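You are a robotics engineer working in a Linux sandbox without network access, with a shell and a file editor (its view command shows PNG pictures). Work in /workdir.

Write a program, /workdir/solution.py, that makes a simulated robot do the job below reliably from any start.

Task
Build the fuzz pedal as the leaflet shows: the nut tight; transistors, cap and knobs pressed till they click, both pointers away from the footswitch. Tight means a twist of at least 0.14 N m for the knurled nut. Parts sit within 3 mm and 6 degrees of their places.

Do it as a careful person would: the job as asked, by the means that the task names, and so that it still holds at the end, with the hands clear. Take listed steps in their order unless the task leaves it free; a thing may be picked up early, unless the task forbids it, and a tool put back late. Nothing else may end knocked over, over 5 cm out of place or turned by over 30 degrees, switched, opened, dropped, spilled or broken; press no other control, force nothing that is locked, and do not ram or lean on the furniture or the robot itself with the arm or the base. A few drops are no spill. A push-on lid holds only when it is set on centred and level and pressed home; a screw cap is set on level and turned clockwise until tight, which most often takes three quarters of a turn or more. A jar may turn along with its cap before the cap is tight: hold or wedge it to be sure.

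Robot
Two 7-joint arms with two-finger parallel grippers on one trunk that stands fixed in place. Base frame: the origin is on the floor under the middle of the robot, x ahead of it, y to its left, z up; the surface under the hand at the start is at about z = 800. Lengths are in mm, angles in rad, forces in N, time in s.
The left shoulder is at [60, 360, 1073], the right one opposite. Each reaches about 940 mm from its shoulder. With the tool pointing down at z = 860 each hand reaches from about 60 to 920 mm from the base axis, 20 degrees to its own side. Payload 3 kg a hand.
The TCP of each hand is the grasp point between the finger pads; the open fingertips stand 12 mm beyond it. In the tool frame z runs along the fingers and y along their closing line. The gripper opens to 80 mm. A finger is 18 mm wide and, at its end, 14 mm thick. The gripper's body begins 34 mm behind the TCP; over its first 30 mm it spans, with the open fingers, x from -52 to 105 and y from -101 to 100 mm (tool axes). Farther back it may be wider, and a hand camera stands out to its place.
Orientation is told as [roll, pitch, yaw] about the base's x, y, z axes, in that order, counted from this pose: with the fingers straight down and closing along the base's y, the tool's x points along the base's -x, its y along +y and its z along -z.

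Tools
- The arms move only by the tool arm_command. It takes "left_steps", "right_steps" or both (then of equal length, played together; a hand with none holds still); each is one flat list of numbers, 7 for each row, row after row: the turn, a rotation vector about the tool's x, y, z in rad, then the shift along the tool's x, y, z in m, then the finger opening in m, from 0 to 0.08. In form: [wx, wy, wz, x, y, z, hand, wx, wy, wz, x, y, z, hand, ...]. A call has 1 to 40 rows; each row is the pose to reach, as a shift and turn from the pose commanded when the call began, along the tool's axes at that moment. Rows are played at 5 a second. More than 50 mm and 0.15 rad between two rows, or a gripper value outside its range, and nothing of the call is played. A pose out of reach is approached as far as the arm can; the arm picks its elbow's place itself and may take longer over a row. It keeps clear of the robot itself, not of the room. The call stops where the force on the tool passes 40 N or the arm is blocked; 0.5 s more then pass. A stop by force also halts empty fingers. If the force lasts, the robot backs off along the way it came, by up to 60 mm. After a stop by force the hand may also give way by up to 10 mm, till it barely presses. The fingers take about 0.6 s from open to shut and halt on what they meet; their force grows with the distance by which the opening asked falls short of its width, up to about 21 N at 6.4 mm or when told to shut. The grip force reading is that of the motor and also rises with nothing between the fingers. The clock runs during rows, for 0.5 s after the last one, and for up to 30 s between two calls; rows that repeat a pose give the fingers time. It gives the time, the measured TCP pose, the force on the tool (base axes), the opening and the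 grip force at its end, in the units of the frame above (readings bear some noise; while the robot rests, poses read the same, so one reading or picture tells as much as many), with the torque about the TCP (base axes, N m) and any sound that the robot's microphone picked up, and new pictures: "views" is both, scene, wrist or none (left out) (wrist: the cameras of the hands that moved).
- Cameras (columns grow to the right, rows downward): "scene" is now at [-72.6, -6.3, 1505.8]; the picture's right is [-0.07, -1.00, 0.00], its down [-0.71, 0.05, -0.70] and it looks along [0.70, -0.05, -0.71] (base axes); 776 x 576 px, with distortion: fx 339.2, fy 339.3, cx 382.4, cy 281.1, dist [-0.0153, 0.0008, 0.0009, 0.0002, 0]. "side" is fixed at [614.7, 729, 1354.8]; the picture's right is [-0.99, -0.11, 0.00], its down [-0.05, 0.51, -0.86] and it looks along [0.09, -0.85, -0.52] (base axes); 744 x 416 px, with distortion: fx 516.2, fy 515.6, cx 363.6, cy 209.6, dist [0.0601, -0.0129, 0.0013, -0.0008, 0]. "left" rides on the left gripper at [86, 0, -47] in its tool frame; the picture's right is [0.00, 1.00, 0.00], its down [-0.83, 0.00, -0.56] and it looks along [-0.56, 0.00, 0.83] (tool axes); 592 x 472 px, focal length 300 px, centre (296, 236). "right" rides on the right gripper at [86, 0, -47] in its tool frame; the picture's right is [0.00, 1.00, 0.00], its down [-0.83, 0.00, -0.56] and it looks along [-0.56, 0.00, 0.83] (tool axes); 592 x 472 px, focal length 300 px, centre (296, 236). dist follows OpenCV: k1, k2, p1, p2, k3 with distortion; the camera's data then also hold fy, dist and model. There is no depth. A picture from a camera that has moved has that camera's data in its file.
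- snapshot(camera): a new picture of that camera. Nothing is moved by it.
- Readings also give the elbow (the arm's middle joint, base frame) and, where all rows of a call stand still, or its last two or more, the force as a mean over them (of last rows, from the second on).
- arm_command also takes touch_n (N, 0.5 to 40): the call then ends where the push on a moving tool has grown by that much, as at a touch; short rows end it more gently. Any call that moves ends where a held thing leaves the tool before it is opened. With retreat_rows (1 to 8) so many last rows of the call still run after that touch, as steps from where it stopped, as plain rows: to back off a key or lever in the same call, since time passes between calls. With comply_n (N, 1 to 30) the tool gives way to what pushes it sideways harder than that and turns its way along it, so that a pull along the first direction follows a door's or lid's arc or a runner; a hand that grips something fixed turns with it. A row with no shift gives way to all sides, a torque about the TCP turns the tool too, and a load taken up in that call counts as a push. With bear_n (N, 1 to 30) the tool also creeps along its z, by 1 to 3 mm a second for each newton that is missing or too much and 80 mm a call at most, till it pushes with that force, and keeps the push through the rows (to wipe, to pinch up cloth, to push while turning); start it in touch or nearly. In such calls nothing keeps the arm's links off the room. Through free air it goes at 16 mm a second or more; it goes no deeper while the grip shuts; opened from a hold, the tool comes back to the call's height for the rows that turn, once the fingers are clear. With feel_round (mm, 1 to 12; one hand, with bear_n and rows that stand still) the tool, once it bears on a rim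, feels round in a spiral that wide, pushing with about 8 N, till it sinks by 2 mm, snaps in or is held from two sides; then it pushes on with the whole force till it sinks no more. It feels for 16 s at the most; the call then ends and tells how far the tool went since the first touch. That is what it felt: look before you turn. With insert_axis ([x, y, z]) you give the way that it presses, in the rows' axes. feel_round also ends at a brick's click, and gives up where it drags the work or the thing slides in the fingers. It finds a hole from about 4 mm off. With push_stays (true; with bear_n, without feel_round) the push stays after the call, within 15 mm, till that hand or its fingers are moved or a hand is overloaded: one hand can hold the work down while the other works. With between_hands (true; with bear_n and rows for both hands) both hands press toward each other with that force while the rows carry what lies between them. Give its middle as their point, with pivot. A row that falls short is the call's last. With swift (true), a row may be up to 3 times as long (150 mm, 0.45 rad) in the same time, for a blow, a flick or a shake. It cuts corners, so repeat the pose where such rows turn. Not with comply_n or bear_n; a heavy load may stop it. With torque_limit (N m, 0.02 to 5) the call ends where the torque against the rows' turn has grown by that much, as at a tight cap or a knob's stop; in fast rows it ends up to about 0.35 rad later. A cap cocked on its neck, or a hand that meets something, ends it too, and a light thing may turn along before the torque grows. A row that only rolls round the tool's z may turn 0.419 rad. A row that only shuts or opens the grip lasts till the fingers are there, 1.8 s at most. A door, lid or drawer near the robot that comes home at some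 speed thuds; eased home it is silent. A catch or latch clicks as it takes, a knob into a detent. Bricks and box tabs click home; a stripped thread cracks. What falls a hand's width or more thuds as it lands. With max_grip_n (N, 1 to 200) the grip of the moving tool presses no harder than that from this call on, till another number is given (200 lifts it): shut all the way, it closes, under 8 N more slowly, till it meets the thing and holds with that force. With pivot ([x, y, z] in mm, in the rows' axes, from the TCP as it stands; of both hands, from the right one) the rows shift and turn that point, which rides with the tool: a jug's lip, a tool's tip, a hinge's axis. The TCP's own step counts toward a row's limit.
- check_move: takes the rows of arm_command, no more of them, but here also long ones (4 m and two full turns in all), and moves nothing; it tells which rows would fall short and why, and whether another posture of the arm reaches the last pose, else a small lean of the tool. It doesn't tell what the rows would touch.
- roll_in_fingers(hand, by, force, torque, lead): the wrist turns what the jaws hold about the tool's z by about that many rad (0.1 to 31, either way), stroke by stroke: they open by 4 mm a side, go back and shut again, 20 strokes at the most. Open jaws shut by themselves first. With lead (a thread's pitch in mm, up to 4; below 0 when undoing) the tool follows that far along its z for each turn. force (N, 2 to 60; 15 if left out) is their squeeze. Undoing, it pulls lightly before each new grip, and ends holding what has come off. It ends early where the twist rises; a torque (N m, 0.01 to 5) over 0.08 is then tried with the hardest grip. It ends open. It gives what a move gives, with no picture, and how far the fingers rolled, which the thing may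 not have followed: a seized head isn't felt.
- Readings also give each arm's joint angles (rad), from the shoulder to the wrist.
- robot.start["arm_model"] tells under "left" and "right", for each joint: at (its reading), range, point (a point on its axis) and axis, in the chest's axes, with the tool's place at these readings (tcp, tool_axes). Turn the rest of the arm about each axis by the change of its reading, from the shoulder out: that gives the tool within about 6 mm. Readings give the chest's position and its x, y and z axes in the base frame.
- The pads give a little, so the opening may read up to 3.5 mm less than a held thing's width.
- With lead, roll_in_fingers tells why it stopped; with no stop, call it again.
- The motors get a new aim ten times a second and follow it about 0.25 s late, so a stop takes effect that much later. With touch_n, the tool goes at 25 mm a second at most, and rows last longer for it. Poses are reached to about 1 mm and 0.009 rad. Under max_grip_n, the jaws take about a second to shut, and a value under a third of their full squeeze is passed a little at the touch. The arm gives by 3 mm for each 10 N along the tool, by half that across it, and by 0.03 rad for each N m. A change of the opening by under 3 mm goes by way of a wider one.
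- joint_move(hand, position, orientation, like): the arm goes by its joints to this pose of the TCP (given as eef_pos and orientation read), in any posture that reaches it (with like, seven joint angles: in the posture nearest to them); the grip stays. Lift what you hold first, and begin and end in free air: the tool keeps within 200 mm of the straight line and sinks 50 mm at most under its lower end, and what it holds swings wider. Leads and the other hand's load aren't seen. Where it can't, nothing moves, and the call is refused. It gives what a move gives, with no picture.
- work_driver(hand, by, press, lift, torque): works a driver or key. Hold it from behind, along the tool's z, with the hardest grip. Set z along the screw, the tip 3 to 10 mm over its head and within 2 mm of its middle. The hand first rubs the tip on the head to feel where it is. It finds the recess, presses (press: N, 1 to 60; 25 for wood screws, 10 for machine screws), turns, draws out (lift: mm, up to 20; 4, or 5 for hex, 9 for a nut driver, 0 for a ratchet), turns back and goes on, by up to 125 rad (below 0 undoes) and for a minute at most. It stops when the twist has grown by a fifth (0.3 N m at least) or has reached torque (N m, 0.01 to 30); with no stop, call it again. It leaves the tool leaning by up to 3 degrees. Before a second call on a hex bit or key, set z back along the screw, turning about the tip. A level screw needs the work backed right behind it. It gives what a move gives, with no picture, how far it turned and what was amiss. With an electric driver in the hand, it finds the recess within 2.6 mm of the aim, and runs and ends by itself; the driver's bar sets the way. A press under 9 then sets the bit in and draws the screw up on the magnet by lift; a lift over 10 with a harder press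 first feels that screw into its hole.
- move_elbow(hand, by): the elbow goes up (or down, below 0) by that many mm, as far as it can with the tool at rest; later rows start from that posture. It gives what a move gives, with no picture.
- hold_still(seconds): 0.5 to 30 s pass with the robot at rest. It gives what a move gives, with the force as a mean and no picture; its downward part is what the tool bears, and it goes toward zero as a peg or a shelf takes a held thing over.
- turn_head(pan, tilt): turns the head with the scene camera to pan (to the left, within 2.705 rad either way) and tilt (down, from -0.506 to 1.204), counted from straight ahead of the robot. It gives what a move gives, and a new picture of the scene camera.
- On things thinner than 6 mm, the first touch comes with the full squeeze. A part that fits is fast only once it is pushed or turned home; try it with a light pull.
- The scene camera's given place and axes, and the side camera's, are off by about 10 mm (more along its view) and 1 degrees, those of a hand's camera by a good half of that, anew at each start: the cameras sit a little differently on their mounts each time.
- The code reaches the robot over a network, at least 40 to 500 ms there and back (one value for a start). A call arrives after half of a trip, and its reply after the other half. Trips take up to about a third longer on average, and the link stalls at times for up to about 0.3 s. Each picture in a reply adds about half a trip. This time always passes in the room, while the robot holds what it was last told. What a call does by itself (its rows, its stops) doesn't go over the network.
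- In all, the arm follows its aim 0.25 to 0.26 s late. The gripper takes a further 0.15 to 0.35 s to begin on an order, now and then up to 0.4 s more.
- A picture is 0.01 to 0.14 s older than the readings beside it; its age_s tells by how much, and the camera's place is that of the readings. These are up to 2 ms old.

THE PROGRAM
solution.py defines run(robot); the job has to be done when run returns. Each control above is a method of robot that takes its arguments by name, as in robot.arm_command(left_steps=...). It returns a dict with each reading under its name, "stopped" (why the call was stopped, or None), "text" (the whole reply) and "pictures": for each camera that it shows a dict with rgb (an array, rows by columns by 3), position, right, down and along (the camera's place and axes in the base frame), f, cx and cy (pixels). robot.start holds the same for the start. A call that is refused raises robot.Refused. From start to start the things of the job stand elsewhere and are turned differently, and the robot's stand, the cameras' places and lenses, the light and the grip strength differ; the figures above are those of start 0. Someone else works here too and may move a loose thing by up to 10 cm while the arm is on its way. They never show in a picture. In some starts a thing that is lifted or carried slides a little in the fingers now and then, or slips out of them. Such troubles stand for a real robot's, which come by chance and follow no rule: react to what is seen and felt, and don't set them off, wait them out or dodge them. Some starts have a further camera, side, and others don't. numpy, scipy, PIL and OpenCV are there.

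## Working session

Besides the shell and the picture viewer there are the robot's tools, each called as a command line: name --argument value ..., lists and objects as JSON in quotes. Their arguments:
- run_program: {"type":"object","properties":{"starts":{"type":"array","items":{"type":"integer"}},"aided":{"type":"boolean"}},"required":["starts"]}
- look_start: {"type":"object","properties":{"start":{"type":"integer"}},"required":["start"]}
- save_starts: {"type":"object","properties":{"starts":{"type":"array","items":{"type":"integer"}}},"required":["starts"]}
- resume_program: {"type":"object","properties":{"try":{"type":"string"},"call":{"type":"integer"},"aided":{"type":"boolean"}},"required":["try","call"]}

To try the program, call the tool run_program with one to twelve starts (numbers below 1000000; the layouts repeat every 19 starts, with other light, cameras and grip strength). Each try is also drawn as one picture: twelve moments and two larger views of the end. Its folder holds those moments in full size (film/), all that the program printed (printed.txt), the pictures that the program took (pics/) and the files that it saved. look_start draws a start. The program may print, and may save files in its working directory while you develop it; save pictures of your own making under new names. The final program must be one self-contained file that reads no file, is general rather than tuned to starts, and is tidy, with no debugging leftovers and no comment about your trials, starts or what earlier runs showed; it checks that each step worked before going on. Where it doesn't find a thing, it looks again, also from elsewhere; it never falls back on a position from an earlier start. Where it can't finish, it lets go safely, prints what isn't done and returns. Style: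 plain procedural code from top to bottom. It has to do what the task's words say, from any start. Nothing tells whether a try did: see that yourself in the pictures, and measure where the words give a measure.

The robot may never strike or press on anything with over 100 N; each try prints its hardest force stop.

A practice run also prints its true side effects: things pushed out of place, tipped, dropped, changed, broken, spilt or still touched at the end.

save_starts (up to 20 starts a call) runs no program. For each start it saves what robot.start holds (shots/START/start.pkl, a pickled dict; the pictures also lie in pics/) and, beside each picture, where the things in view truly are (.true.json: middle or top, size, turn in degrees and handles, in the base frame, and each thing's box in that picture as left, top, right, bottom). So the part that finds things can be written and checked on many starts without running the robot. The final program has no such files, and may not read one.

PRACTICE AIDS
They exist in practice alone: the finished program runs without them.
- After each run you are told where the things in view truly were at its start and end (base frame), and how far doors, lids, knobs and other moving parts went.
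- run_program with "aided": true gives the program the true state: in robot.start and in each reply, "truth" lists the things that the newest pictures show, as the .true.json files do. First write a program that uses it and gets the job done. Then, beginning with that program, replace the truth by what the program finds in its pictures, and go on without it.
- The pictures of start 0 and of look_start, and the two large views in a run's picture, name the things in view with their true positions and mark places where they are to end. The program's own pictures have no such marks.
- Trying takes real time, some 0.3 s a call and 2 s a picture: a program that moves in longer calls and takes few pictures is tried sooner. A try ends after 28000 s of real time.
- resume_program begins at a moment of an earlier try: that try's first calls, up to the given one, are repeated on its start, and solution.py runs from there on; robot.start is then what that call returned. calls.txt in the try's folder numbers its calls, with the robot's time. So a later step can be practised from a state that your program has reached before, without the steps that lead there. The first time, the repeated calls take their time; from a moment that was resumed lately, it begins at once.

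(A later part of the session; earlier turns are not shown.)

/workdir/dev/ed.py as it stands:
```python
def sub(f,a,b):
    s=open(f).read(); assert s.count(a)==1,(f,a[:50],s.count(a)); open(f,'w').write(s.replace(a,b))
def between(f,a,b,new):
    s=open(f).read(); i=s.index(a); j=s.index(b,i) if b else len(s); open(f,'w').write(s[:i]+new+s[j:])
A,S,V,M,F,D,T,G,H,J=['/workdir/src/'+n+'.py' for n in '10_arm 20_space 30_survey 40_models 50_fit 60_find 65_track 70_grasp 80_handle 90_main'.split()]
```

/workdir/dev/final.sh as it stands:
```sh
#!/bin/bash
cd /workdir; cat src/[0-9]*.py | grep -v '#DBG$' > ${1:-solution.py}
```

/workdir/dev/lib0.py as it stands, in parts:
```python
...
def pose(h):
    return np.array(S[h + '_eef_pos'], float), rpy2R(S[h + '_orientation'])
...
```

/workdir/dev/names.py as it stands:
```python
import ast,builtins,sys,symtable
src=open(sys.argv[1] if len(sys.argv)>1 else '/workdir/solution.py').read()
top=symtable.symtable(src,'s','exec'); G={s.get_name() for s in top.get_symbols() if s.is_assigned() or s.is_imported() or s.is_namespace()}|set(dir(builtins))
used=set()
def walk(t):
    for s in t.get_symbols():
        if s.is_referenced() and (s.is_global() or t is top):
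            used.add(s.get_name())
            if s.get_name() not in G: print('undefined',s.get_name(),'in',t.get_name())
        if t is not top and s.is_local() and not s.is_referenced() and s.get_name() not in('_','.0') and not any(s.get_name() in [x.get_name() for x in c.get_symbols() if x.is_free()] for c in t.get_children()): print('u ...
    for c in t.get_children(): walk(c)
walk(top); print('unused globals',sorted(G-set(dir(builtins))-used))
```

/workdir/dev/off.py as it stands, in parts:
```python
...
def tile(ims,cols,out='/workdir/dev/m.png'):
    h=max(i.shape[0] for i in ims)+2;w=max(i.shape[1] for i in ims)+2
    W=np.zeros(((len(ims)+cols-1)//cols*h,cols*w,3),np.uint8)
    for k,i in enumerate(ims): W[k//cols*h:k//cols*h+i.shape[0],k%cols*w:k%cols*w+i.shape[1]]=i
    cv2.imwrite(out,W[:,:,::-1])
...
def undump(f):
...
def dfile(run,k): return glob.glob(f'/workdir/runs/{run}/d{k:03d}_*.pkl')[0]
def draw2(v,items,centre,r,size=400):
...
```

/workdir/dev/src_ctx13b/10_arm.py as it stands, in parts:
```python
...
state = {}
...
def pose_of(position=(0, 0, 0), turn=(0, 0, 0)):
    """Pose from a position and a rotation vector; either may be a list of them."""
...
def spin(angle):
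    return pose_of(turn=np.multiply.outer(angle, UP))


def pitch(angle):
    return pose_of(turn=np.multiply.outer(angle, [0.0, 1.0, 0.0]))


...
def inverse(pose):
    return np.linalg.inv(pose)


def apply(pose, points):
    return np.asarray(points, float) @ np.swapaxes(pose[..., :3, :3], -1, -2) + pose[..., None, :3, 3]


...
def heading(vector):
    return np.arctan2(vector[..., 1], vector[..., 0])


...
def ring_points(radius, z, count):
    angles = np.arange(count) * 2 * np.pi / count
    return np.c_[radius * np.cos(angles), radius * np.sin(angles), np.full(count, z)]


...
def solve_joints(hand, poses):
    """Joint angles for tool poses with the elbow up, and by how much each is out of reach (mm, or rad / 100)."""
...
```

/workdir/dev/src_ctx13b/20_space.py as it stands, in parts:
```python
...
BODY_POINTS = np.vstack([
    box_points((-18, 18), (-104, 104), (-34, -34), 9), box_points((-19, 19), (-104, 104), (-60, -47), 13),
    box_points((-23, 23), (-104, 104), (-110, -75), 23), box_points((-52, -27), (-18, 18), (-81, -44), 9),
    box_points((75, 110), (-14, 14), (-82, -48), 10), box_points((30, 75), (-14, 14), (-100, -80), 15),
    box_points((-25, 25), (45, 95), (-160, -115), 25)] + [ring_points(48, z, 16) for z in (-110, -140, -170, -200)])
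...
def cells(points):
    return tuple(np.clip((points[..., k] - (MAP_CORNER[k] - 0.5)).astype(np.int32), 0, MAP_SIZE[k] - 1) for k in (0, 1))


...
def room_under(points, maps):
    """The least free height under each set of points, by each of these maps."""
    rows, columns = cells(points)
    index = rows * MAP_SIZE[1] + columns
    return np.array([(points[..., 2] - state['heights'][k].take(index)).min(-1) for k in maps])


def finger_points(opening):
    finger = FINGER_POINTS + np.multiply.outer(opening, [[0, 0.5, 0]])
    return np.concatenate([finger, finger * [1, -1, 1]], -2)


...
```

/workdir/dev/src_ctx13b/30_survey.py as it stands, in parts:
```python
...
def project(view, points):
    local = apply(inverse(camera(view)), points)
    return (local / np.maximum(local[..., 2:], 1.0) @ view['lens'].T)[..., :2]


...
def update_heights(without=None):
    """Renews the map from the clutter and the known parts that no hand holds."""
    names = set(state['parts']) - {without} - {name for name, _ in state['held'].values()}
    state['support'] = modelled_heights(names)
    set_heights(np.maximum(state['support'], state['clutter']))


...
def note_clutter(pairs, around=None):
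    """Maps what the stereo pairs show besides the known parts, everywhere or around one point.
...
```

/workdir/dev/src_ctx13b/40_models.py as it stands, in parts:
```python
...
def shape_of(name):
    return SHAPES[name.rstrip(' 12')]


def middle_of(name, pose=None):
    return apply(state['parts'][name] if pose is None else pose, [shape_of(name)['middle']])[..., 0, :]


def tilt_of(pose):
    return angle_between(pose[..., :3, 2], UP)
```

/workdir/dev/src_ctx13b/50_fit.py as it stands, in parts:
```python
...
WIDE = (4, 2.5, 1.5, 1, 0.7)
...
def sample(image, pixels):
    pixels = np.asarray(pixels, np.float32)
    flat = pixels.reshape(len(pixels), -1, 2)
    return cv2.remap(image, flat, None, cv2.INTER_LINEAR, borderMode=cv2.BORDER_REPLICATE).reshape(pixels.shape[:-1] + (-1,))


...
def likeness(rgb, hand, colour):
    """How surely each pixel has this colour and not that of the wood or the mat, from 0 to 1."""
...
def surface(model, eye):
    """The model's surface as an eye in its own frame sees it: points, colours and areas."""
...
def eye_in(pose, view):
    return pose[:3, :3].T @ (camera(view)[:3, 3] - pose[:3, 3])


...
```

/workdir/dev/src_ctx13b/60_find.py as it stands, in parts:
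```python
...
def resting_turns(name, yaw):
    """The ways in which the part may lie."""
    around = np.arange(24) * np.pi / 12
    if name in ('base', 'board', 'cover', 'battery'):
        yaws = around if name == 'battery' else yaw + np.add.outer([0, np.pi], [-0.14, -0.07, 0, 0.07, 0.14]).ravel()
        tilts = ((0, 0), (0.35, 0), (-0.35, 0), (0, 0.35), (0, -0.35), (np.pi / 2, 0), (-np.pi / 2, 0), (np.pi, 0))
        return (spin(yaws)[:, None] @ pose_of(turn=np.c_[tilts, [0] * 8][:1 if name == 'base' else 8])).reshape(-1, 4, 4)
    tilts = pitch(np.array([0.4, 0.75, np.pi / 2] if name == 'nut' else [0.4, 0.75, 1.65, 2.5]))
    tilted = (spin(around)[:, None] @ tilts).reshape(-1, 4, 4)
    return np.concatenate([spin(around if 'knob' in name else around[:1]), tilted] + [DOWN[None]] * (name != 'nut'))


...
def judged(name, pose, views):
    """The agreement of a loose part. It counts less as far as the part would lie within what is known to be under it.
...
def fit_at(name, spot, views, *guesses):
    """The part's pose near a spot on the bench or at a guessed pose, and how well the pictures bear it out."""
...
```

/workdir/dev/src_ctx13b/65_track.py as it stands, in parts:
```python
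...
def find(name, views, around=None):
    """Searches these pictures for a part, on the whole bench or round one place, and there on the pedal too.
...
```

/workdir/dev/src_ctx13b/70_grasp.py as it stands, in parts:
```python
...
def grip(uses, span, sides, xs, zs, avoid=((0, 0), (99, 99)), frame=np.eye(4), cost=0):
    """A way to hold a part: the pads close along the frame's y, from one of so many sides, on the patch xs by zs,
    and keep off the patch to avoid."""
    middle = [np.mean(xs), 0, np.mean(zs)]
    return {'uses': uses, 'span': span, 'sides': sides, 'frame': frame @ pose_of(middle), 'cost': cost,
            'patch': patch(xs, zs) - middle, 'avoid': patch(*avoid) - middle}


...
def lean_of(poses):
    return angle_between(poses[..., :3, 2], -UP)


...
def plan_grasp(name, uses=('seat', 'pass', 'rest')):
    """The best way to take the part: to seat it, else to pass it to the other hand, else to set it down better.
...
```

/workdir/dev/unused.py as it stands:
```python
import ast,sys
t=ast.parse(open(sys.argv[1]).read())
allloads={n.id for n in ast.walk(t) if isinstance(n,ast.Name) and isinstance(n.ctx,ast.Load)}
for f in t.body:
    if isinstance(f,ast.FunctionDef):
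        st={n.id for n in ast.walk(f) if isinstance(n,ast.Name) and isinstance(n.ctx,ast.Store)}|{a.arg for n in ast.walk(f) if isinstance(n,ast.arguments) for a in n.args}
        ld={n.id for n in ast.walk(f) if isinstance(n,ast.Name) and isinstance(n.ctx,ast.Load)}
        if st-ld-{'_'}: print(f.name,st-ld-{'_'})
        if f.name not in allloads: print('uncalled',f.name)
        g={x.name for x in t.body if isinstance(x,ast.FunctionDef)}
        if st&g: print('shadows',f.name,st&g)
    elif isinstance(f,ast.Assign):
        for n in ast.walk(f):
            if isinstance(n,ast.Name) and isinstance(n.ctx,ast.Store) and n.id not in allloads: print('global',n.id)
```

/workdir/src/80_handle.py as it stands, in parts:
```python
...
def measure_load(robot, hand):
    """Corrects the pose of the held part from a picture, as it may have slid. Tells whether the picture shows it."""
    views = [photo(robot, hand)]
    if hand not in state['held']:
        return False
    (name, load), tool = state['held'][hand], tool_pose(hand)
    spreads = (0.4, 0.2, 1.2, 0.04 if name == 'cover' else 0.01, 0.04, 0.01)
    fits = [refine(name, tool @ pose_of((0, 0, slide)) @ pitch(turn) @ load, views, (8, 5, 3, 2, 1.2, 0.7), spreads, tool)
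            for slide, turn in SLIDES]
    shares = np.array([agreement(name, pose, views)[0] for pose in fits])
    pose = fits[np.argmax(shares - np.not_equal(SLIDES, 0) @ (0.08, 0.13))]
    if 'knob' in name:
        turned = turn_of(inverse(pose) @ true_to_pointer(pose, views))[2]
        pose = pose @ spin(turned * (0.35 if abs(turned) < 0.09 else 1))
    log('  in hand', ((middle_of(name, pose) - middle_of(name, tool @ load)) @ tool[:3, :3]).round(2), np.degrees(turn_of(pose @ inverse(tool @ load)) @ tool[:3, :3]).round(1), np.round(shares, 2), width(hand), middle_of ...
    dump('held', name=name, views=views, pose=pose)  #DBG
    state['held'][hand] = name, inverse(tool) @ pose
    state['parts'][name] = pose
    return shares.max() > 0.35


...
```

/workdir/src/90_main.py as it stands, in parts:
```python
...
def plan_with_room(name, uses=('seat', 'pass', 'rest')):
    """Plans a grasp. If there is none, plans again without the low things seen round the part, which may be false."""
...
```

View /workdir/dev/m.png

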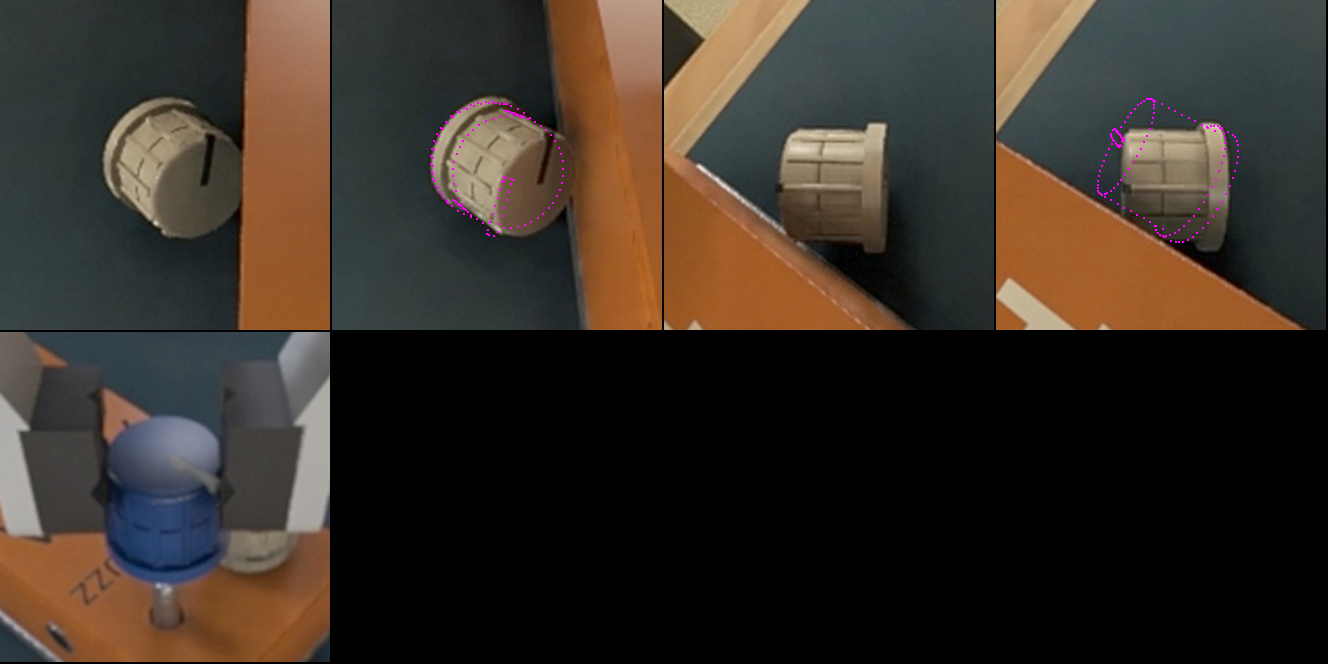

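```bash
cd /workdir && cat dev/off.py | head -40; cat > dev/t_k66.py <<'E'
import sys,time
exec(open('/workdir/dev/off.py').read())
d=undump(dfile('047_start329',66)); name=d['name']; views=sum(d['pairs'],[]); pose=d['pose']
update_heights(without=name)
_ref=refine
def refine(name,pose,views,*a,**k):
    p=_ref(name,pose,views,*a,**k)
    print('  ',middle_of(name,pose).round(),int(np.degrees(tilt_of(pose))),int(np.degrees(heading(pose[:3,2]))),'->',middle_of(name,p).round(),int(np.degrees(tilt_of(p))),int(np.degrees(heading(p[:3,2]))),np.round(judged(name,p,views),2)); return p
t=time.time()
c=middle_of(name,pose)
print(np.sort(state['support'][cells(c + ring_points(shape_of(name)['size'].max() / 2, 0, 12))]))
p,m=fit_at(name,pose_of(c),views,pose); print(m,time.time()-t)
for k in (60,65):
    d=undump(dfile('047_start329',k)); print('search',k, d['pose'][:3,3])
    refine=_ref
    print(find(name,d['views'],d['pose'][:3,3]))
E
OMP_NUM_THREADS=1 python3 dev/t_k66.py; grep -n "spot cream" runs/047_start329/log.txt | awk '$6>600 && $6<660' | head; grep "spot cream knob \[6[23]" runs/047_start329/log.txt | head -30
```

```text
import pickle,glob,sys,time,json,os,re
log=print
def dump(*a,**k): pass
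def truth(*a): return ''
for _f in sorted(glob.glob('/workdir/src/[0-8]*.py')): exec(compile(open(_f).read(),_f,'exec'))
class Rb: pass
def load(n):
    f=glob.glob(f'/workdir/runs/02[34]_start{n}/survey.pkl')[0]
    d=pickle.load(open(f,'rb')); r=Rb(); r.start=d['start']; start_state(r)
    d['low']=[p for p in d['low'] if len(p)==2]
    c=f'/workdir/dev/cache/cal{n}.pkl'
    if os.path.exists(c): state['correction']=pickle.load(open(c,'rb'))
    for p in d['high']+d['low']:
        for v in p:
            T=v['given']@inverse(CAMERA_MOUNT); v.setdefault('nearest',135)
            v.setdefault('fingers',[T@spin(a)@pose_of((0,v['opening']/2,0)) for a in (0,np.pi)])
    return d
def true_things(n):
    T={}
    for f in glob.glob(f'/workdir/shots/{n%19}/pics/*.true.json'):
        for x in json.load(open(f))['things']: T[(x['name'],tuple(x['centre']))]=x
    return list(T.values())
ALL=[3,95,97,99,100,101,102,105,107,109,110,111,113]
def tile(ims,cols,out='/workdir/dev/m.png'):
    h=max(i.shape[0] for i in ims)+2;w=max(i.shape[1] for i in ims)+2
    W=np.zeros(((len(ims)+cols-1)//cols*h,cols*w,3),np.uint8)
    for k,i in enumerate(ims): W[k//cols*h:k//cols*h+i.shape[0],k%cols*w:k%cols*w+i.shape[1]]=i
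    cv2.imwrite(out,W[:,:,::-1])
KIND={'pedal base':'base','fuzz circuit board':'board','pedal cover':'cover','nine volt battery':'battery','germanium transistor':'transistor','knurled nut':'nut','footswitch cap':'cap','pointer knob':'knob'}
def true_pose(t,kind):
    m=SHAPES[kind]; yaw=np.radians(t['yaw']+(0 if kind=='battery' else 90))
    P=pose_of(t['centre'])@spin(yaw+(np.pi if kind=='battery' else 0))@pose_of(-m['middle'])
    return P
def draw(v,model,pose,size=200,pad=1.5,edges=True):
    c=project(v,apply(pose,model['corners'])); mid=(c.min(0)+c.max(0))/2; r=np.ptp(c,axis=0).max()/2*pad; s=size/2/r
    M=np.array([[-s,0,size/2+s*mid[0]],[0,-s,size/2+s*mid[1]]])
    im=cv2.warpAffine(v['rgb'],M,(size,size),flags=cv2.INTER_CUBIC); im=(255*(im/255.)**0.8).astype(np.uint8)
    if edges:
        for p in project(v,apply(pose,outline(model,eye_in(pose,v))[0]))@M[:,:2].T+M[:,2]:
            x,y=np.round(p).astype(int)
[811.9246  811.9248  811.9253  811.92535 811.9263  811.9265  811.92755
 811.92755 811.92847 811.9288  811.9292  811.92926]
   [628.  -5. 829.] 42 -150 -> [629.  -6. 828.] 45 -154 [ 0.39  0.45 35.68]
   [628.  -5. 829.] 42 89 -> [629.  -5. 828.] 44 86 [ 0.4   0.4  28.56]
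   [630.  -6. 827.] 22 75 -> [630.  -6. 827.] 26 83 [ 0.41  0.4  36.47]
   [630.  -6. 825.] 143 -90 -> [629.  -7. 825.] 141 -88 [0.37 0.39 5.78]
   [630.  -6. 826.] 94 -45 -> [630.  -7. 826.] 90 -47 [0.38 0.38 7.59]
   [630.  -5. 823.] 180 0 -> [631.  -6. 823.] 171 -55 [ 0.39  0.38 11.25]
   [628.  -5. 829.] 43 -166 -> [628.  -5. 829.] 42 -167 [ 0.4   0.43 34.94]
(np.float64(0.4135924989535752), np.float64(0.3979903645066143), np.float64(36.46804258681085)) 0.9511094093322754
search 60 [625.190529    30.83829195 878.35894479]
   spot cream knob [630.  -5. 827.] 26 [  0.45   0.66 184.59]
   spot cream knob [643. -46. 864.] 93 [  0.34   0.35 -30.94]
   spot cream knob [475. 137. 811.] 23 [ 0.19  0.69 68.09]
   spot cream knob [518. -84. 810.] 90 [0.32 0.47 4.92]
   spot cream knob [512.  92. 814.] 90 [ 0.25  0.64 69.62]
   spot cream knob [508.  16. 817.] 11 [ 0.22  0.58 30.84]
   spot cream knob [567. 131. 820.] 52 [0.22 0.51 4.44]
   spot cream knob [754. -90. 803.] 39 [ 0.33  0.26 -4.58]
False
search 65 [625.190529    30.83829195 878.35894479]
   spot cream knob [628.  -5. 828.] 48 [  0.49   0.73 241.14]
   spot cream knob [641. -44. 861.] 175 [ 0.39  0.34 -5.2 ]
   spot cream knob [636. -84. 825.] 63 [0.68 0.   4.87]
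   spot cream knob [497.  78. 813.] 92 [ 0.28  0.51 19.72]
   spot cream knob [504. 140. 814.] 90 [ 0.33  0.42 -5.34]
   spot cream knob [490. 182. 817.] 48 [ 0.26  0.62 32.19]
   spot cream knob [504.  76. 814.] 96 [ 0.28  0.47 -0.27]
True
22:109    spot cream knob [ 631. -239.  826.] 38 [  0.46   0.48 136.12]
188:764    spot cream knob [ 650. -157.  826.] 28 [  0.41   0.53 128.26]
601:2072    spot cream knob [ 619. -320.  823.] 26 [  0.24   0.91 293.74]
627:2072    spot cream knob [ 619. -320.  823.] 26 [  0.24   0.91 293.74]
670:2211    spot cream knob [ 602. -304.  830.] 135 [  0.33   0.77 233.71]
696:2211    spot cream knob [ 602. -304.  830.] 135 [  0.33   0.77 233.71]
1431    spot cream knob [632.  55. 823.] 95 [  0.59   0.76 333.89]
1431    spot cream knob [628. -86. 823.] 102 [0.61 0.02 2.48]
1528    spot cream knob [630.  -5. 827.] 21 [  0.44   0.66 179.39]
1609    spot cream knob [630.  -4. 827.] 34 [  0.42   0.56 119.85]
1609    spot cream knob [624. 210. 818.] 88 [   0.21    0.35 -100.89]
1664    spot cream knob [630.  -4. 827.] 34 [  0.42   0.56 119.85]
1664    spot cream knob [624. 210. 818.] 88 [   0.21    0.35 -100.89]
1709    spot cream knob [630.  -4. 827.] 34 [  0.42   0.56 119.85]
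1709    spot cream knob [624. 210. 818.] 88 [   0.21    0.35 -100.89]
1767    spot cream knob [628.  -5. 828.] 48 [  0.49   0.72 237.43]
1767    spot cream knob [636. -84. 825.] 63 [0.68 0.   4.84]
1799    spot cream knob [628.  -5. 828.] 48 [  0.49   0.72 237.43]
1799    spot cream knob [636. -84. 825.] 63 [0.68 0.   4.84]
1819    spot cream knob [628.  -5. 828.] 48 [  0.49   0.72 237.43]
1819    spot cream knob [636. -84. 825.] 63 [0.68 0.   4.84]
1885    spot cream knob [628.  -7. 828.] 52 [  0.5    0.67 242.27]
1938    spot cream knob [628.  -7. 828.] 52 [  0.5    0.67 242.27]
1994    spot cream knob [629.  -4. 828.] 38 [  0.49   0.7  234.65]
2072    spot cream knob [631.  -3. 826.] 92 [  0.44   0.71 248.71]
2072    spot cream knob [631.  -3. 826.] 92 [  0.44   0.71 248.71]
2136    spot cream knob [629.  -5. 828.] 48 [  0.46   0.69 206.08]
2136    spot cream knob [635. -84. 825.] 59 [0.69 0.   7.61]
2211    spot cream knob [626.  -4. 826.] 87 [  0.43   0.64 209.54]
2211    spot cream knob [622. 318. 812.] 143 [ 0.34  0.9  51.55]
2211    spot cream knob [626.  -4. 826.] 87 [  0.43   0.64 209.54]
2211    spot cream knob [622. 318. 812.] 143 [ 0.34  0.9  51.55]
2282    spot cream knob [629.  -4. 828.] 39 [  0.49   0.7  230.14]
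2282    spot cream knob [638. -84. 824.] 63 [0.72 0.   7.46]
2368    spot cream knob [627.  -6. 828.] 50 [  0.48   0.68 223.53]
2368    spot cream knob [627.  -6. 828.] 50 [  0.48   0.68 223.53]
```

```bash
cd /workdir && grep -n "def likeness" -B22 -A18 src/*.py | cut -d- -f3- | cut -c1-170; cat > dev/t_k66.py <<'E'
import sys,time
exec(open('/workdir/dev/off.py').read())
d=undump(dfile('047_start329',66)); name=d['name']; views=sum(d['pairs'],[]); pose=d['pose']
update_heights(without=name)
res=[]
for tilt in (1.0,1.3,1.65):
  for yaw in np.arange(-2.4,0.1,0.3):
    p=pose_of((630,-7,825))@spin(yaw)@pitch(tilt)@pose_of(-shape_of(name)['middle'])
    p=refine(name,p,views,WIDE); res.append((judged(name,p,views),p))
res.sort(key=lambda r:-r[0][0])
for m,p in res[:5]: print(np.round(m,2),middle_of(name,p).round(1),int(np.degrees(tilt_of(p))),int(np.degrees(heading(p[:3,2]))))
p=res[0][1]
ims=[draw2(v,[(name,p)],middle_of(name,p),25,300) for v in views]
for v in views:
    w=dict(v); w['rgb']=np.uint8(255*np.dstack([likeness(v['rgb'],v['hand'],'cream')]*3)); ims.append(draw2(w,[],middle_of(name,p),25,300))
    pts,col,_=surface(shape_of(name),eye_in(p,v)); c=sample(v['rgb'],project(v,apply(p,pts))); print(np.percentile(c,[10,30,50,70,90],axis=0).round().tolist(), state['tint'])
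tile(ims,4)
E
OMP_NUM_THREADS=1 python3 dev/t_k66.py
```

```text
WIDE = (4, 2.5, 1.5, 1, 0.7)
MAT_TINT = np.array([4.14, -0.21, 0.05])
# Against the mat: log brightness and its spread, the two ends of a range of (log r/g, log b/g), and its width.
COLOURS = {'teal': (0, 0.35, (0, 0), (0.05, 0), 0.055), 'wood': (0.5, 0.6, (0.38, -0.32), (0.56, -0.56), 0.06),
           'steel': (0.5, 0.7, (0.2, -0.04), (0.3, -0.18), 0.05), 'grey': (-0.25, 0.45, (0.21, -0.05), (0.3, -0.17), 0.05),
           'black': (-0.8, 0.55, (0.22, -0.03), (0.35, -0.25), 0.08), 'cream': (0.9, 0.5, (0.24, -0.17), (0.32, -0.33), 0.04),
           'blue': (0, 0.7, (0, 0.25), (-0.55, 0.55), 0.12), 'green': (0.2, 0.45, (0, -0.28), (-0.7, -0.68), 0.08),
           'orange': (0.4, 0.55, (0.68, -0.6), (0.88, -1.35), 0.08), 'brass': (0.2, 0.7, (0.4, -0.62), (0.58, -1.15), 0.07),
           'yellow': (0.9, 0.35, (0.33, -0.55), (0.42, -1.7), 0.06), 'tin': (0.5, 0.5, (0.2, -0.04), (0.38, -0.3), 0.05)}


def sample(image, pixels):
    pixels = np.asarray(pixels, np.float32)
    flat = pixels.reshape(len(pixels), -1, 2)
    return cv2.remap(image, flat, None, cv2.INTER_LINEAR, borderMode=cv2.BORDER_REPLICATE).reshape(pixels.shape[:-1] + (-1,))


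def tones(rgb):
    red, green, blue = np.moveaxis(np.log(rgb.astype(np.float32) + 6), -1, 0)
    return np.stack([green, red - green, blue - green], -1)


src/50_fit.py:30:def likeness(rgb, hand, colour):
    """How surely each pixel has this colour and not that of the wood or the mat, from 0 to 1."""
    tone = tones(rgb) - state['tint'][hand].astype(np.float32)
    fits = {}
    for name in {colour, 'wood', 'teal'}:
        level, spread, first, last, breadth = COLOURS[name]
        span, chroma = np.float32(np.subtract(last, first)), tone[..., 1:] - np.float32(first)
        off = chroma - np.clip(chroma @ span / (span @ span), 0, 1)[..., None] * span
        fits[name] = np.exp(-0.5 * (((tone[..., 0] - level) / spread) ** 2 + (off[..., 0] ** 2 + off[..., 1] ** 2) / breadth ** 2))
    return fits[colour] / (sum(fits.values()) + 0.04)


def in_sight(view, points, name):
    """Which points lie in the picture with neither a finger nor another part in front of them."""
    eye, pixels = camera(view)[:3, 3], project(view, points)
    shown = ((pixels > 3) & (pixels < np.array(view['rgb'].shape[1::-1]) - 4)).all(1)
    screens = [(shape_of(other), pose) for other, pose in state['parts'].items() if other not in name]
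    rays = unit(points - eye)
    for model, pose in screens + [(FINGER, pose) for pose in view['fingers']]:
[  0.6    0.43 139.81] [629.6  -6.9 825.2] 67 -140
[  0.57   0.43 129.34] [629.6  -6.8 825.4] 64 -140
[  0.57   0.45 131.47] [629.7  -7.  825.2] 67 -137
[ 0.43  0.41 43.84] [629.5  -7.1 825.8] 54 -131
[ 0.42  0.39 27.73] [630.8  -7.  825.3] 54 -39
[[44.0, 40.0, 31.0], [62.0, 55.0, 42.0], [86.0, 75.0, 55.0], [124.0, 110.0, 86.0], [156.0, 142.0, 112.0]] {'left': array([ 4.317488  , -0.18721151,  0.0121212 ], dtype=float32), 'right': array([ 4.1431346 , -0.18232155,  0.01626062], dtype=float32)}
[[55.0, 37.0, 22.0], [80.0, 59.0, 40.0], [104.0, 88.0, 67.0], [141.0, 127.0, 97.0], [160.0, 144.0, 114.0]] {'left': array([ 4.317488  , -0.18721151,  0.0121212 ], dtype=float32), 'right': array([ 4.1431346 , -0.18232155,  0.01626062], dtype=float32)}
[[44.0, 32.0, 20.0], [60.0, 43.0, 29.0], [96.0, 78.0, 54.0], [149.0, 131.0, 107.0], [185.0, 169.0, 140.0]] {'left': array([ 4.317488  , -0.18721151,  0.0121212 ], dtype=float32), 'right': array([ 4.1431346 , -0.18232155,  0.01626062], dtype=float32)}
[[36.0, 31.0, 23.0], [43.0, 38.0, 28.0], [97.0, 75.0, 49.0], [129.0, 106.0, 82.0], [172.0, 151.0, 118.0]] {'left': array([ 4.317488  , -0.18721151,  0.0121212 ], dtype=float32), 'right': array([ 4.1431346 , -0.18232155,  0.01626062], dtype=float32)}
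```

View /workdir/dev/m.png

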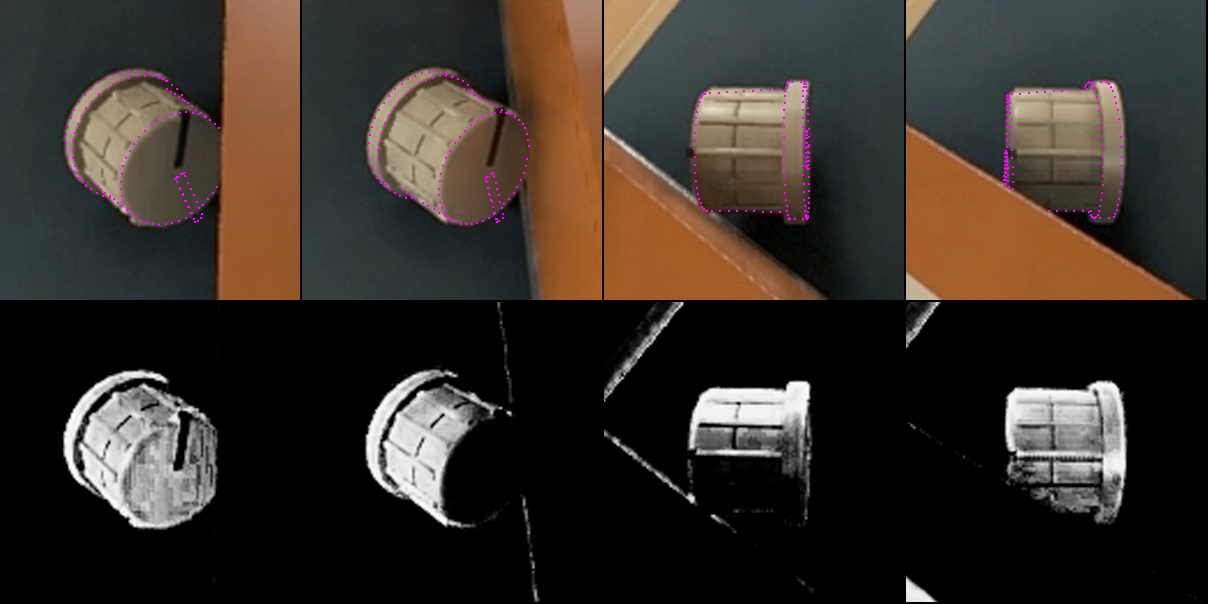

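```bash
cd /workdir && cp -r src dev/src_ctx14 && cat > /tmp/e.py <<'E'
exec(open('/workdir/dev/ed.py').read())
sub(D,"[0.4, 0.75, np.pi / 2] if name == 'nut' else [0.4, 0.75, 1.65, 2.5]","[0.4, 0.75, 1.15, np.pi / 2] if name == 'nut' else [0.4, 0.75, 1.2, 1.65, 2.1, 2.5]")
sub(H,"pose = pose @ spin(turned * (0.35 if abs(turned) < 0.09 else 1))","pose = pose @ spin(turned - np.clip(0.55 * turned, -0.06, 0.06))")
E
python3 /tmp/e.py; cat > dev/t_k66.py <<'E'
import sys,time
exec(open('/workdir/dev/off.py').read())
d=undump(dfile('047_start329',66)); name=d['name']; views=sum(d['pairs'],[]); pose=d['pose']
update_heights(without=name)
t=time.time()
c=middle_of(name,pose)
p,m=fit_at(name,pose_of(c),views,pose); print(m,np.degrees(tilt_of(p)),time.time()-t)
state['parts'][name]=p
pl=plan_with_room(name); print({k:v for k,v in pl.items() if k not in('grasp','closing')})
for k in (60,65):
    d=undump(dfile('047_start329',k)); print('search',k, d['pose'][:3,3])
    print(find(name,d['views'],d['pose'][:3,3]))
E
OMP_NUM_THREADS=1 python3 dev/t_k66.py | grep -v "spot cream knob \[[457]"; cat dev/t_pinch.py; for d in runs/0[34]*; do s=${d##*start}; if [ $((s%19)) = 14 ]; then echo $d; grep -E "plan transistor . .*rest|grip right 15|GROUND|END|dump .* locate" $d/log.txt | grep -B1 -A3 "rest" | cut -c1-150 | head -8; fi; done
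```

```text
(np.float64(0.5969304527308115), np.float64(0.43506945736286035), np.float64(142.10360910228593)) 66.66492309700874 1.0714921951293945
exec(open('/workdir/dev/off.py').read())
np.set_printoptions(suppress=True,precision=2)
for f in sorted(glob.glob('/workdir/runs/0[34][0189]_*/log.txt')):
    if f[14:17]<'038': continue
    run=f.split('/')[3]; k=None
    for l in open(f):
        if 'dump' in l and 'locate' in l: k=int(l.split()[2])
        m=re.search(r"'rest', ([\d.]+), ([\d.]+),",l)
        if m and round(float(m.group(2))) in (15,21,22) and float(m.group(2)) not in (21.5,22):
            d=undump(dfile(run,k)); name=d['name']; state['parts'][name]=pose=d['pose']; state['misses']=[]; c=middle_of(name); note_clutter(d['pairs'],c)
            p=plan_grasp(name)
            if 'hand' not in p: print(run,name,c,'NONE',l[-50:].strip()); continue
            ends=apply(inverse(p['closing']),[[0,0,0],[0,0,8],[0,0,16]]); T=pose@p['closing']
            print(run[-3:],name[:5],c.round(),m.group(1),'->',round(p['cost'],1),p['span'],np.minimum(9-np.abs(ends[...,0]),TIP-ends[...,2]),'lean',np.degrees(lean_of(T)).round(),'skew',np.degrees(np.arccos(abs(T[:3,1]@pose[:3,2]))).round())
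runs/036_start204
runs/038_start223
322    dump 7 locate real 1623
322  plan transistor 1 ('right', 'rest', 12.3, 15, 25, 50)
361   grip right 15 12.9 40.6
398    dump 9 locate real 1739
542    dump 15 locate real 1956
runs/039_start242
301    dump 7 locate real 1711
301  plan transistor 1 ('right', 'rest', 11.5, 15.0, 29, 49)
337   grip right 15.0 13.5 23.2
372    dump 9 locate real 1839
505    dump 15 locate real 2037
runs/041_start261
428    dump 16 locate real 647
428  plan transistor 1 ('right', 'rest', 9.5, 15.0, 25, 15)
446   grip right 15.0 9.9 24.0
470    dump 18 locate real 684
581    dump 24 locate real 789
runs/043_start318
320    dump 7 locate real 654
320  plan transistor 1 ('right', 'rest', 14.7, 15.0, 30, 50)
345   grip right 15.0 1.0 0.1
364    dump 9 locate real 698
383    dump 11 locate real 714
runs/044_start318
319    dump 1 locate real 142
319  plan transistor 1 ('right', 'rest', 14.6, 15.0, 27, 50)
343   GROUND stopped in row 8 (TOUCH [-0.8, -1.0, 0.1] [-0.1 -0.3 -1.2] 799.8
347   grip right 15.0 13.1 32.0
383    dump 3 locate real 180
runs/046_start337
314    dump 7 locate real 563
314  plan transistor 1 ('right', 'rest', 14.7, 15.0, 28, 50)
335   GROUND stopped in row 7 (TOUCH [-0.3, 0.0, 0.9] [-0.3 -0.1 -1.2] 799.8
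340   grip right 15.0 10.3 21.0
374    dump 9 locate real 608
runs/047_start356
304    dump 7 locate real 590
304  plan transistor 1 ('right', 'rest', 18.4, 15.0, 24, 50)
329   GROUND stopped in row 3 (TOUCH [0.2, 0.0, -0.3] [-0.2  0.4 -0.7] 799.8
333   grip right 15.0 0.0 7.3
357    dump 9 locate real 634Traceback (most recent call last):
  File "/workdir/dev/t_k66.py", line 9, in <module>
    pl=plan_with_room(name); print({k:v for k,v in pl.items() if k not in('grasp','closing')})
       ^^^^^^^^^^^^^^
NameError: name 'plan_with_room' is not defined
```

```bash
cd /workdir && sed -i 's/plan_with_room(name)/plan_grasp(name)/' dev/t_k66.py && (OMP_NUM_THREADS=1 python3 dev/t_k66.py | grep -v "spot cream knob \[[457]" > /tmp/k66.txt &) ; cat > dev/t_p14.py <<'E'
exec(open('/workdir/dev/off.py').read())
np.set_printoptions(suppress=True,precision=1)
new=pinch
def old(name):
    upright = inverse(state['parts'][name]) @ pose_of(middle_of(name))
    return grip(['rest'], shape_of(name)['size'].max() - 1, 720, (-3, 3), (-1, 2), frame=upright, cost=3)
ims=[]
for run in ('039_start242','043_start318','046_start337','047_start356'):
  for pinch in (old,new):
    d=undump(dfile(run,7)); name=d['name']; state['parts'][name]=pose=d['pose']; state['misses']=[]; c=middle_of(name); note_clutter(d['pairs'],c)
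    p=plan_grasp(name)
    if 'hand' not in p: print(run,pinch.__name__,c,'NONE'); continue
    ends=apply(inverse(p['closing']),[[0,0,0],[0,0,8],[0,0,16]]); T=pose@p['closing']
    update_heights(without=name)
    ang,beyond=solve_joints(p['hand'],T[None])
    print(run[-3:],pinch.__name__,c.round(),'axis',pose[:3,2],round(p['cost'],1),p['span'],round(p['opening']),'ends',ends.tolist() and ends.round(1).tolist(),'lean',np.degrees(lean_of(T)).round(),'skew',np.degrees(np.arccos(abs(T[:3,1]@pose[:3,2]))).round(),'y',T[:3,1].round(2).tolist(),'z',T[:3,2].round(2).tolist(),'beyond',beyond,'fing',room_under(apply(T[None],finger_points(p['opening'])),[0,1]).ravel(),'body',room_under(apply(T[None],BODY_POINTS),[0,1]).ravel())
  ims.append(draw2(d['pairs'][0][0],[(name,pose)],c,70,330))
tile(ims,4)
E
OMP_NUM_THREADS=1 python3 dev/t_p14.py; cat /tmp/k66.txt
```

```text
242 old [ 877. -174.  805.] axis [ 0.2  1.  -0.1] 10.5 15.0 29 ends [[-1.8, 5.8, 13.1], [-5.8, 0.0, 9.4], [-9.9, -5.8, 5.8]] lean 50.0 skew 43.0 y [-0.81, -0.58, 0.0] z [0.45, -0.62, -0.65] beyond [-1.3] fing [ 1. -2.] body [   2.3 -228.2]
242 pinch [ 877. -174.  805.] axis [ 0.2  1.  -0.1] 14.0 15.0 29 ends [[-1.6, 5.8, 13.2], [-5.7, 0.0, 9.6], [-9.9, -5.8, 6.0]] lean 49.0 skew 43.0 y [-0.81, -0.58, -0.0] z [0.44, -0.61, -0.66] beyond [-0.8] fing [ 1. -2.] body [   3.5 -227.9]
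318 old [ 877. -174.  805.] axis [ 0.2  1.  -0.1] 11.3 15.0 27 ends [[-1.5, 5.7, 13.3], [-5.7, 0.0, 9.6], [-9.9, -5.7, 5.8]] lean 50.0 skew 45.0 y [-0.82, -0.57, 0.0] z [0.43, -0.63, -0.65] beyond [1.] fing [ 1. -2.] body [   2.5 -221.3]
318 pinch [ 877. -174.  805.] axis [ 0.2  1.  -0.1] 14.7 15.0 29 ends [[-0.7, 5.7, 14.2], [-4.9, 0.0, 10.6], [-9.1, -5.7, 6.9]] lean 49.0 skew 44.0 y [-0.82, -0.57, 0.0] z [0.43, -0.62, -0.66] beyond [-0.1] fing [ 1. -2.] body [   3.3 -227.9]
337 old [ 877. -174.  805.] axis [ 0.2  1.  -0.1] 11.1 15.0 29 ends [[-1.1, 5.7, 14.0], [-5.3, -0.0, 10.2], [-9.4, -5.7, 6.5]] lean 50.0 skew 44.0 y [-0.82, -0.57, -0.0] z [0.44, -0.63, -0.64] beyond [-0.2] fing [ 1. -2.] body [   2.2 -228.2]
337 pinch [ 877. -174.  805.] axis [ 0.2  1.  -0.1] 14.7 15.0 29 ends [[-0.8, 5.7, 14.2], [-5.0, -0.0, 10.5], [-9.2, -5.7, 6.7]] lean 49.0 skew 44.0 y [-0.82, -0.57, 0.0] z [0.44, -0.62, -0.65] beyond [-0.2] fing [ 1. -2.] body [   2.8 -228.1]
356 old [ 877. -176.  805.] axis [ 0.3  1.  -0.1] 28.2 15.0 27 ends [[-1.4, 4.8, 14.2], [-7.6, 0.1, 12.2], [-13.8, -4.6, 10.3]] lean 32.0 skew 54.0 y [-0.92, -0.36, -0.15] z [0.3, -0.43, -0.85] beyond [1.3] fing [ 0.3 -2.7] body [  12.1 -230.8]
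047_start356 pinch [ 877.4 -175.6  805.4] NONE
(np.float64(0.5969304527308115), np.float64(0.43506945736286035), np.float64(142.10360910228593)) 66.66492309700874 1.059983730316162
{'cost': np.float64(8.320382489108528), 'hand': 'right', 'use': 'rest', 'span': np.float64(21.6), 'opening': np.float64(35.22519932604055), 'pinch': True}
search 60 [625.190529    30.83829195 878.35894479]
   spot cream knob [629.  -6. 825.] 68 [  0.62   0.72 257.77]
   spot cream knob [653. -54. 862.] 0 [  0.31   0.36 -46.02]
True
search 65 [625.190529    30.83829195 878.35894479]
   spot cream knob [628.  -6. 828.] 57 [  0.57   0.74 290.44]
   spot cream knob [641. -44. 861.] 175 [ 0.39  0.34 -5.2 ]
   spot cream knob [632. -84. 824.] 63 [0.7  0.   6.15]
True
```

View /workdir/dev/m.png

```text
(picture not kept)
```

```bash
cd /workdir && W=170 dev/A 047_start363 047_start332; grep -B6 -A3 HARD runs/047_start363/log.txt | cut -c1-260
```

```text
== 047_start363
185 ASIDE nut 6.165807829124348
203 set down nut [ 3.43 87.71 -3.2 0.36] 1.1 10
300 HARD right in row 1 (right hand): the force on the tool passed its limit at 40 N (the readings are from after the stop); the commanded pose is now the me [ 716. -108.
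339 plan transistor 2 ('right', 'rest', 13.7, 15.0, 29, 45)
356 down stopped in row 2 (TOUCH [0.4, -0.2, 1.6] 7.0
365 GROUND stopped in row 8 (TOUCH [0.1, 0.3, 1.3] [ 0.4 0.1 -1.2] 799.7
369 set down transistor 2 [-55.52 78.24 0.52 0.05] 1.3 100
386 STEP fit_part transistor 2 1
428 plan transistor 2 ('left', 'pass', 2.6, 4.2, 17, 4)
455 meeting [764.82 -8.55 994.47 0. 0.01 -0. ] 0.1 0.0
471 offered [[0.04, -0.05, 1.0], [-0.15, 0.13, -0.53]] [ 0.73 0.76 159.52 0.01]
477 taking None 0.66
1125 END None set()
== 047_start332
365 inspect transistor 1 [ 0.1 -0.2 -0.6] [-5.8 9.7 30.8] [ 0.73 0.85 228.18 0.1 ] False
365 STEP fit_part transistor 1 1
413 inspect transistor 2 [ 1.7 -0.9 -6.2] [-11.2 -7.6 42.6] [ 0.56 0.76 130.16 0. ] False
458 inspect transistor 1 [ 1.5 -3. -6.7] [-1.9 -4.5 37.5] [ 0.38 0.74 85.92 0. ] False
458 STEP fit_part board 1
469 locate board [742.5 13.8 839.4] tilt 18 yaw -10.1 [ 0.17 0.49 34.01] off [-3.5 12.4 -6.8]
518 plan board ('left', 'rest', 5.5, 34.9, 49, 19)
539 risen base 0.54 0.24
541 set down board [ -37.75 -160.23 -3.5 0.1 ] 2.4 1
559 STEP fit_part board 2
632 DROP board [ 680. -164. 872.] 0.0
632 STEP fit_part board 3
759 inspect board [-0.7 0. 2.8] [-0.4 5.3 0.1] [ 0.75 0.76 1653.5 0.18] False
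759 STEP fit_part board 4
834 inspect board [-0.3 -0.7 2.5] [0. 5.3 0.5] [ 0.76 0.78 1769.47 0.11] False
834 STEP fit_part board 5
914 inspect board [-0.4 -0.4 2.5] [-0.3 5.1 -0.8] [ 0.74 0.79 1757.73 0.14] False
914 STEP fit_part board 6
976 inspect board [-0.5 -0.5 2.8] [-0.2 5.3 0. ] [ 0.75 0.79 1809.81 0.14] False
976 STEP fit_part board 7
1043 STEP fit_part transistor 1 2
1071 locate transistor 1 [728. 15.2 838.4] tilt 146 yaw -98.0 [ 0.37 0.58 45.72] off [-3.4 2.2 2.9]
1186 (6 pecks)
1220 (6 pecks)
1236 STEP fit_part transistor 2 1
1266 locate transistor 2 [725.9 -11.1 839.1] tilt 17 yaw 81.5 [ 0.38 0.77 109.53] off [-5.5 3.7 3.4]
1414 locate transistor 2 [ 902. -125.2 807.2] tilt 88 yaw 86.5 [ 0.42 0.2 -12.54] off [-5.6 0.3 1.2]
1458 locate transistor 2 [ 902.1 -260.5 805.4] tilt 95 yaw 90.5 [ 0.45 0.29 19.76] off [-5.1 0.8 -0.2]
1489 locate transistor 2 [ 901.7 -165.2 806.5] tilt 82 yaw 88.1 [ 0.43 0.34 26.14] off [-0.5 0.7 1.1]
1515 STEP fit_part transistor 2 2
1648 locate transistor 2 [604.4 -19.9 815.9] tilt 28 yaw -109.4 [ 0.1 0.77 20.22] off [-0.4 -2.9 -3.9]
1694 locate transistor 2 [929.3 156.4 810.5] tilt 50 yaw 70.6 [ 0.34 0.19 -36.81] off [-0.5 1.1 -1. ]
1746 locate transistor 2 [ 905.7 -300.1 808.2] tilt 25 yaw -12.3 [ 0.53 0.32 47.76] off [4. 0.2 1.2]
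1767 STEP fit_part transistor 2 3
1807 locate transistor 2 [731. -10.4 838.4] tilt 31 yaw 115.4 [ 0.41 0.76 121.76] off [ 0.8 -0.5 -0.3]
1834 locate transistor 2 [730. -9.5 839.9] tilt 26 yaw 95.6 [ 0.43 0.74 123.87] off [-0.1 0.3 1.1]
1950 locate transistor 2 [ 848.6 -296.2 804.5] tilt 109 yaw -12.1 [ 0.41 0.38 22.47] off [ 7.5 -2.1 -2. ]
1987 locate transistor 2 [958.5 -13.5 805.4] tilt 127 yaw -155.1 [ 0.43 0.18 -64.2 ] off [-2.8 -1.5 0. ]
2035 locate transistor 2 [977.3 18.9 818. ] tilt 137 yaw 166.9 [ 0.47 0.4 -5.05] off [-14. -11.5 9.5]
2048 STEP fit_part transistor 2 4
2176 locate transistor 2 [929.2 156.3 810.2] tilt 67 yaw 126.5 [ 0.35 0.23 -24.4 ] off [-0.7 1.1 1.7]
2215 STEP fit_part transistor 2 5
2348 locate transistor 2 [ 852.1 -123.1 805.4] tilt 95 yaw -126.8 [ 0.3 0.47 14.18] off [-7.2 5.4 1.8]
2399 STEP fit_part transistor 2 6
2502 survey ['transistor 2']
2546 STEP fit_part transistor 2 7
2732 plan battery ('right', 'rest', 5.6, 48.3, 62, 12)
2751 set down battery [ -37.74 -164.08 3.14 -0. ] 1.5 8
2770 STEP fit_part battery 1
3312 HIDDEN cream knob
3428 END None set()
284  locate transistor 1 [ 716.8 -107.2  819.2] tilt 1 yaw -23.0 [  0.76   0.76 199.63] off [ 0.3 -0.6 -0.8] 
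284    dump 9 locate real 658
284  plan transistor 1 ('right', 'seat', 0.1, 9.2, 23, 6)
294   over transistor 1 [ 0.73  0.81 54.92  0.42] 0.2
294    dump 10 over real 669
299   down None [0.7, 0.7, 0.5] 0.73
300   HARD right in row 1 (right hand): the force on the tool passed its limit at 40 N (the readings are from after the stop); the commanded pose is now the me [ 716. -108.  832.] [-0.7, 0.9, 0.7] 9.1
301   grip right 9.2 8.5 26.3
308   in hand [-0.03 -0.06 -0.21] [-0.  1. -0.] [0.65 0.45 0.31 0.48 0.53] 8.4 [782.4 -36.3 857.8] 
308    dump 11 held real 679
```

```bash
cd /workdir && dev/final.sh && python3 dev/names.py solution.py | grep undefined; python3 dev/unused.py solution.py; wc -l solution.py; grep -nE "DBG|log\(|dump\(|truth|open\(|pickle" solution.py; python3 -c "import ast;ast.parse(open('solution.py').read())"; cp solution.py dev/final_a.py
```

```text
search {'score'}
look_again {'attempt'}
uncalled run
1955 solution.py
530:        image = np.log(cv2.GaussianBlur(view['rgb'].astype(np.float32), (0, 0), 0.7) + 12)
747:    red, green, blue = np.moveaxis(np.log(rgb.astype(np.float32) + 6), -1, 0)
```

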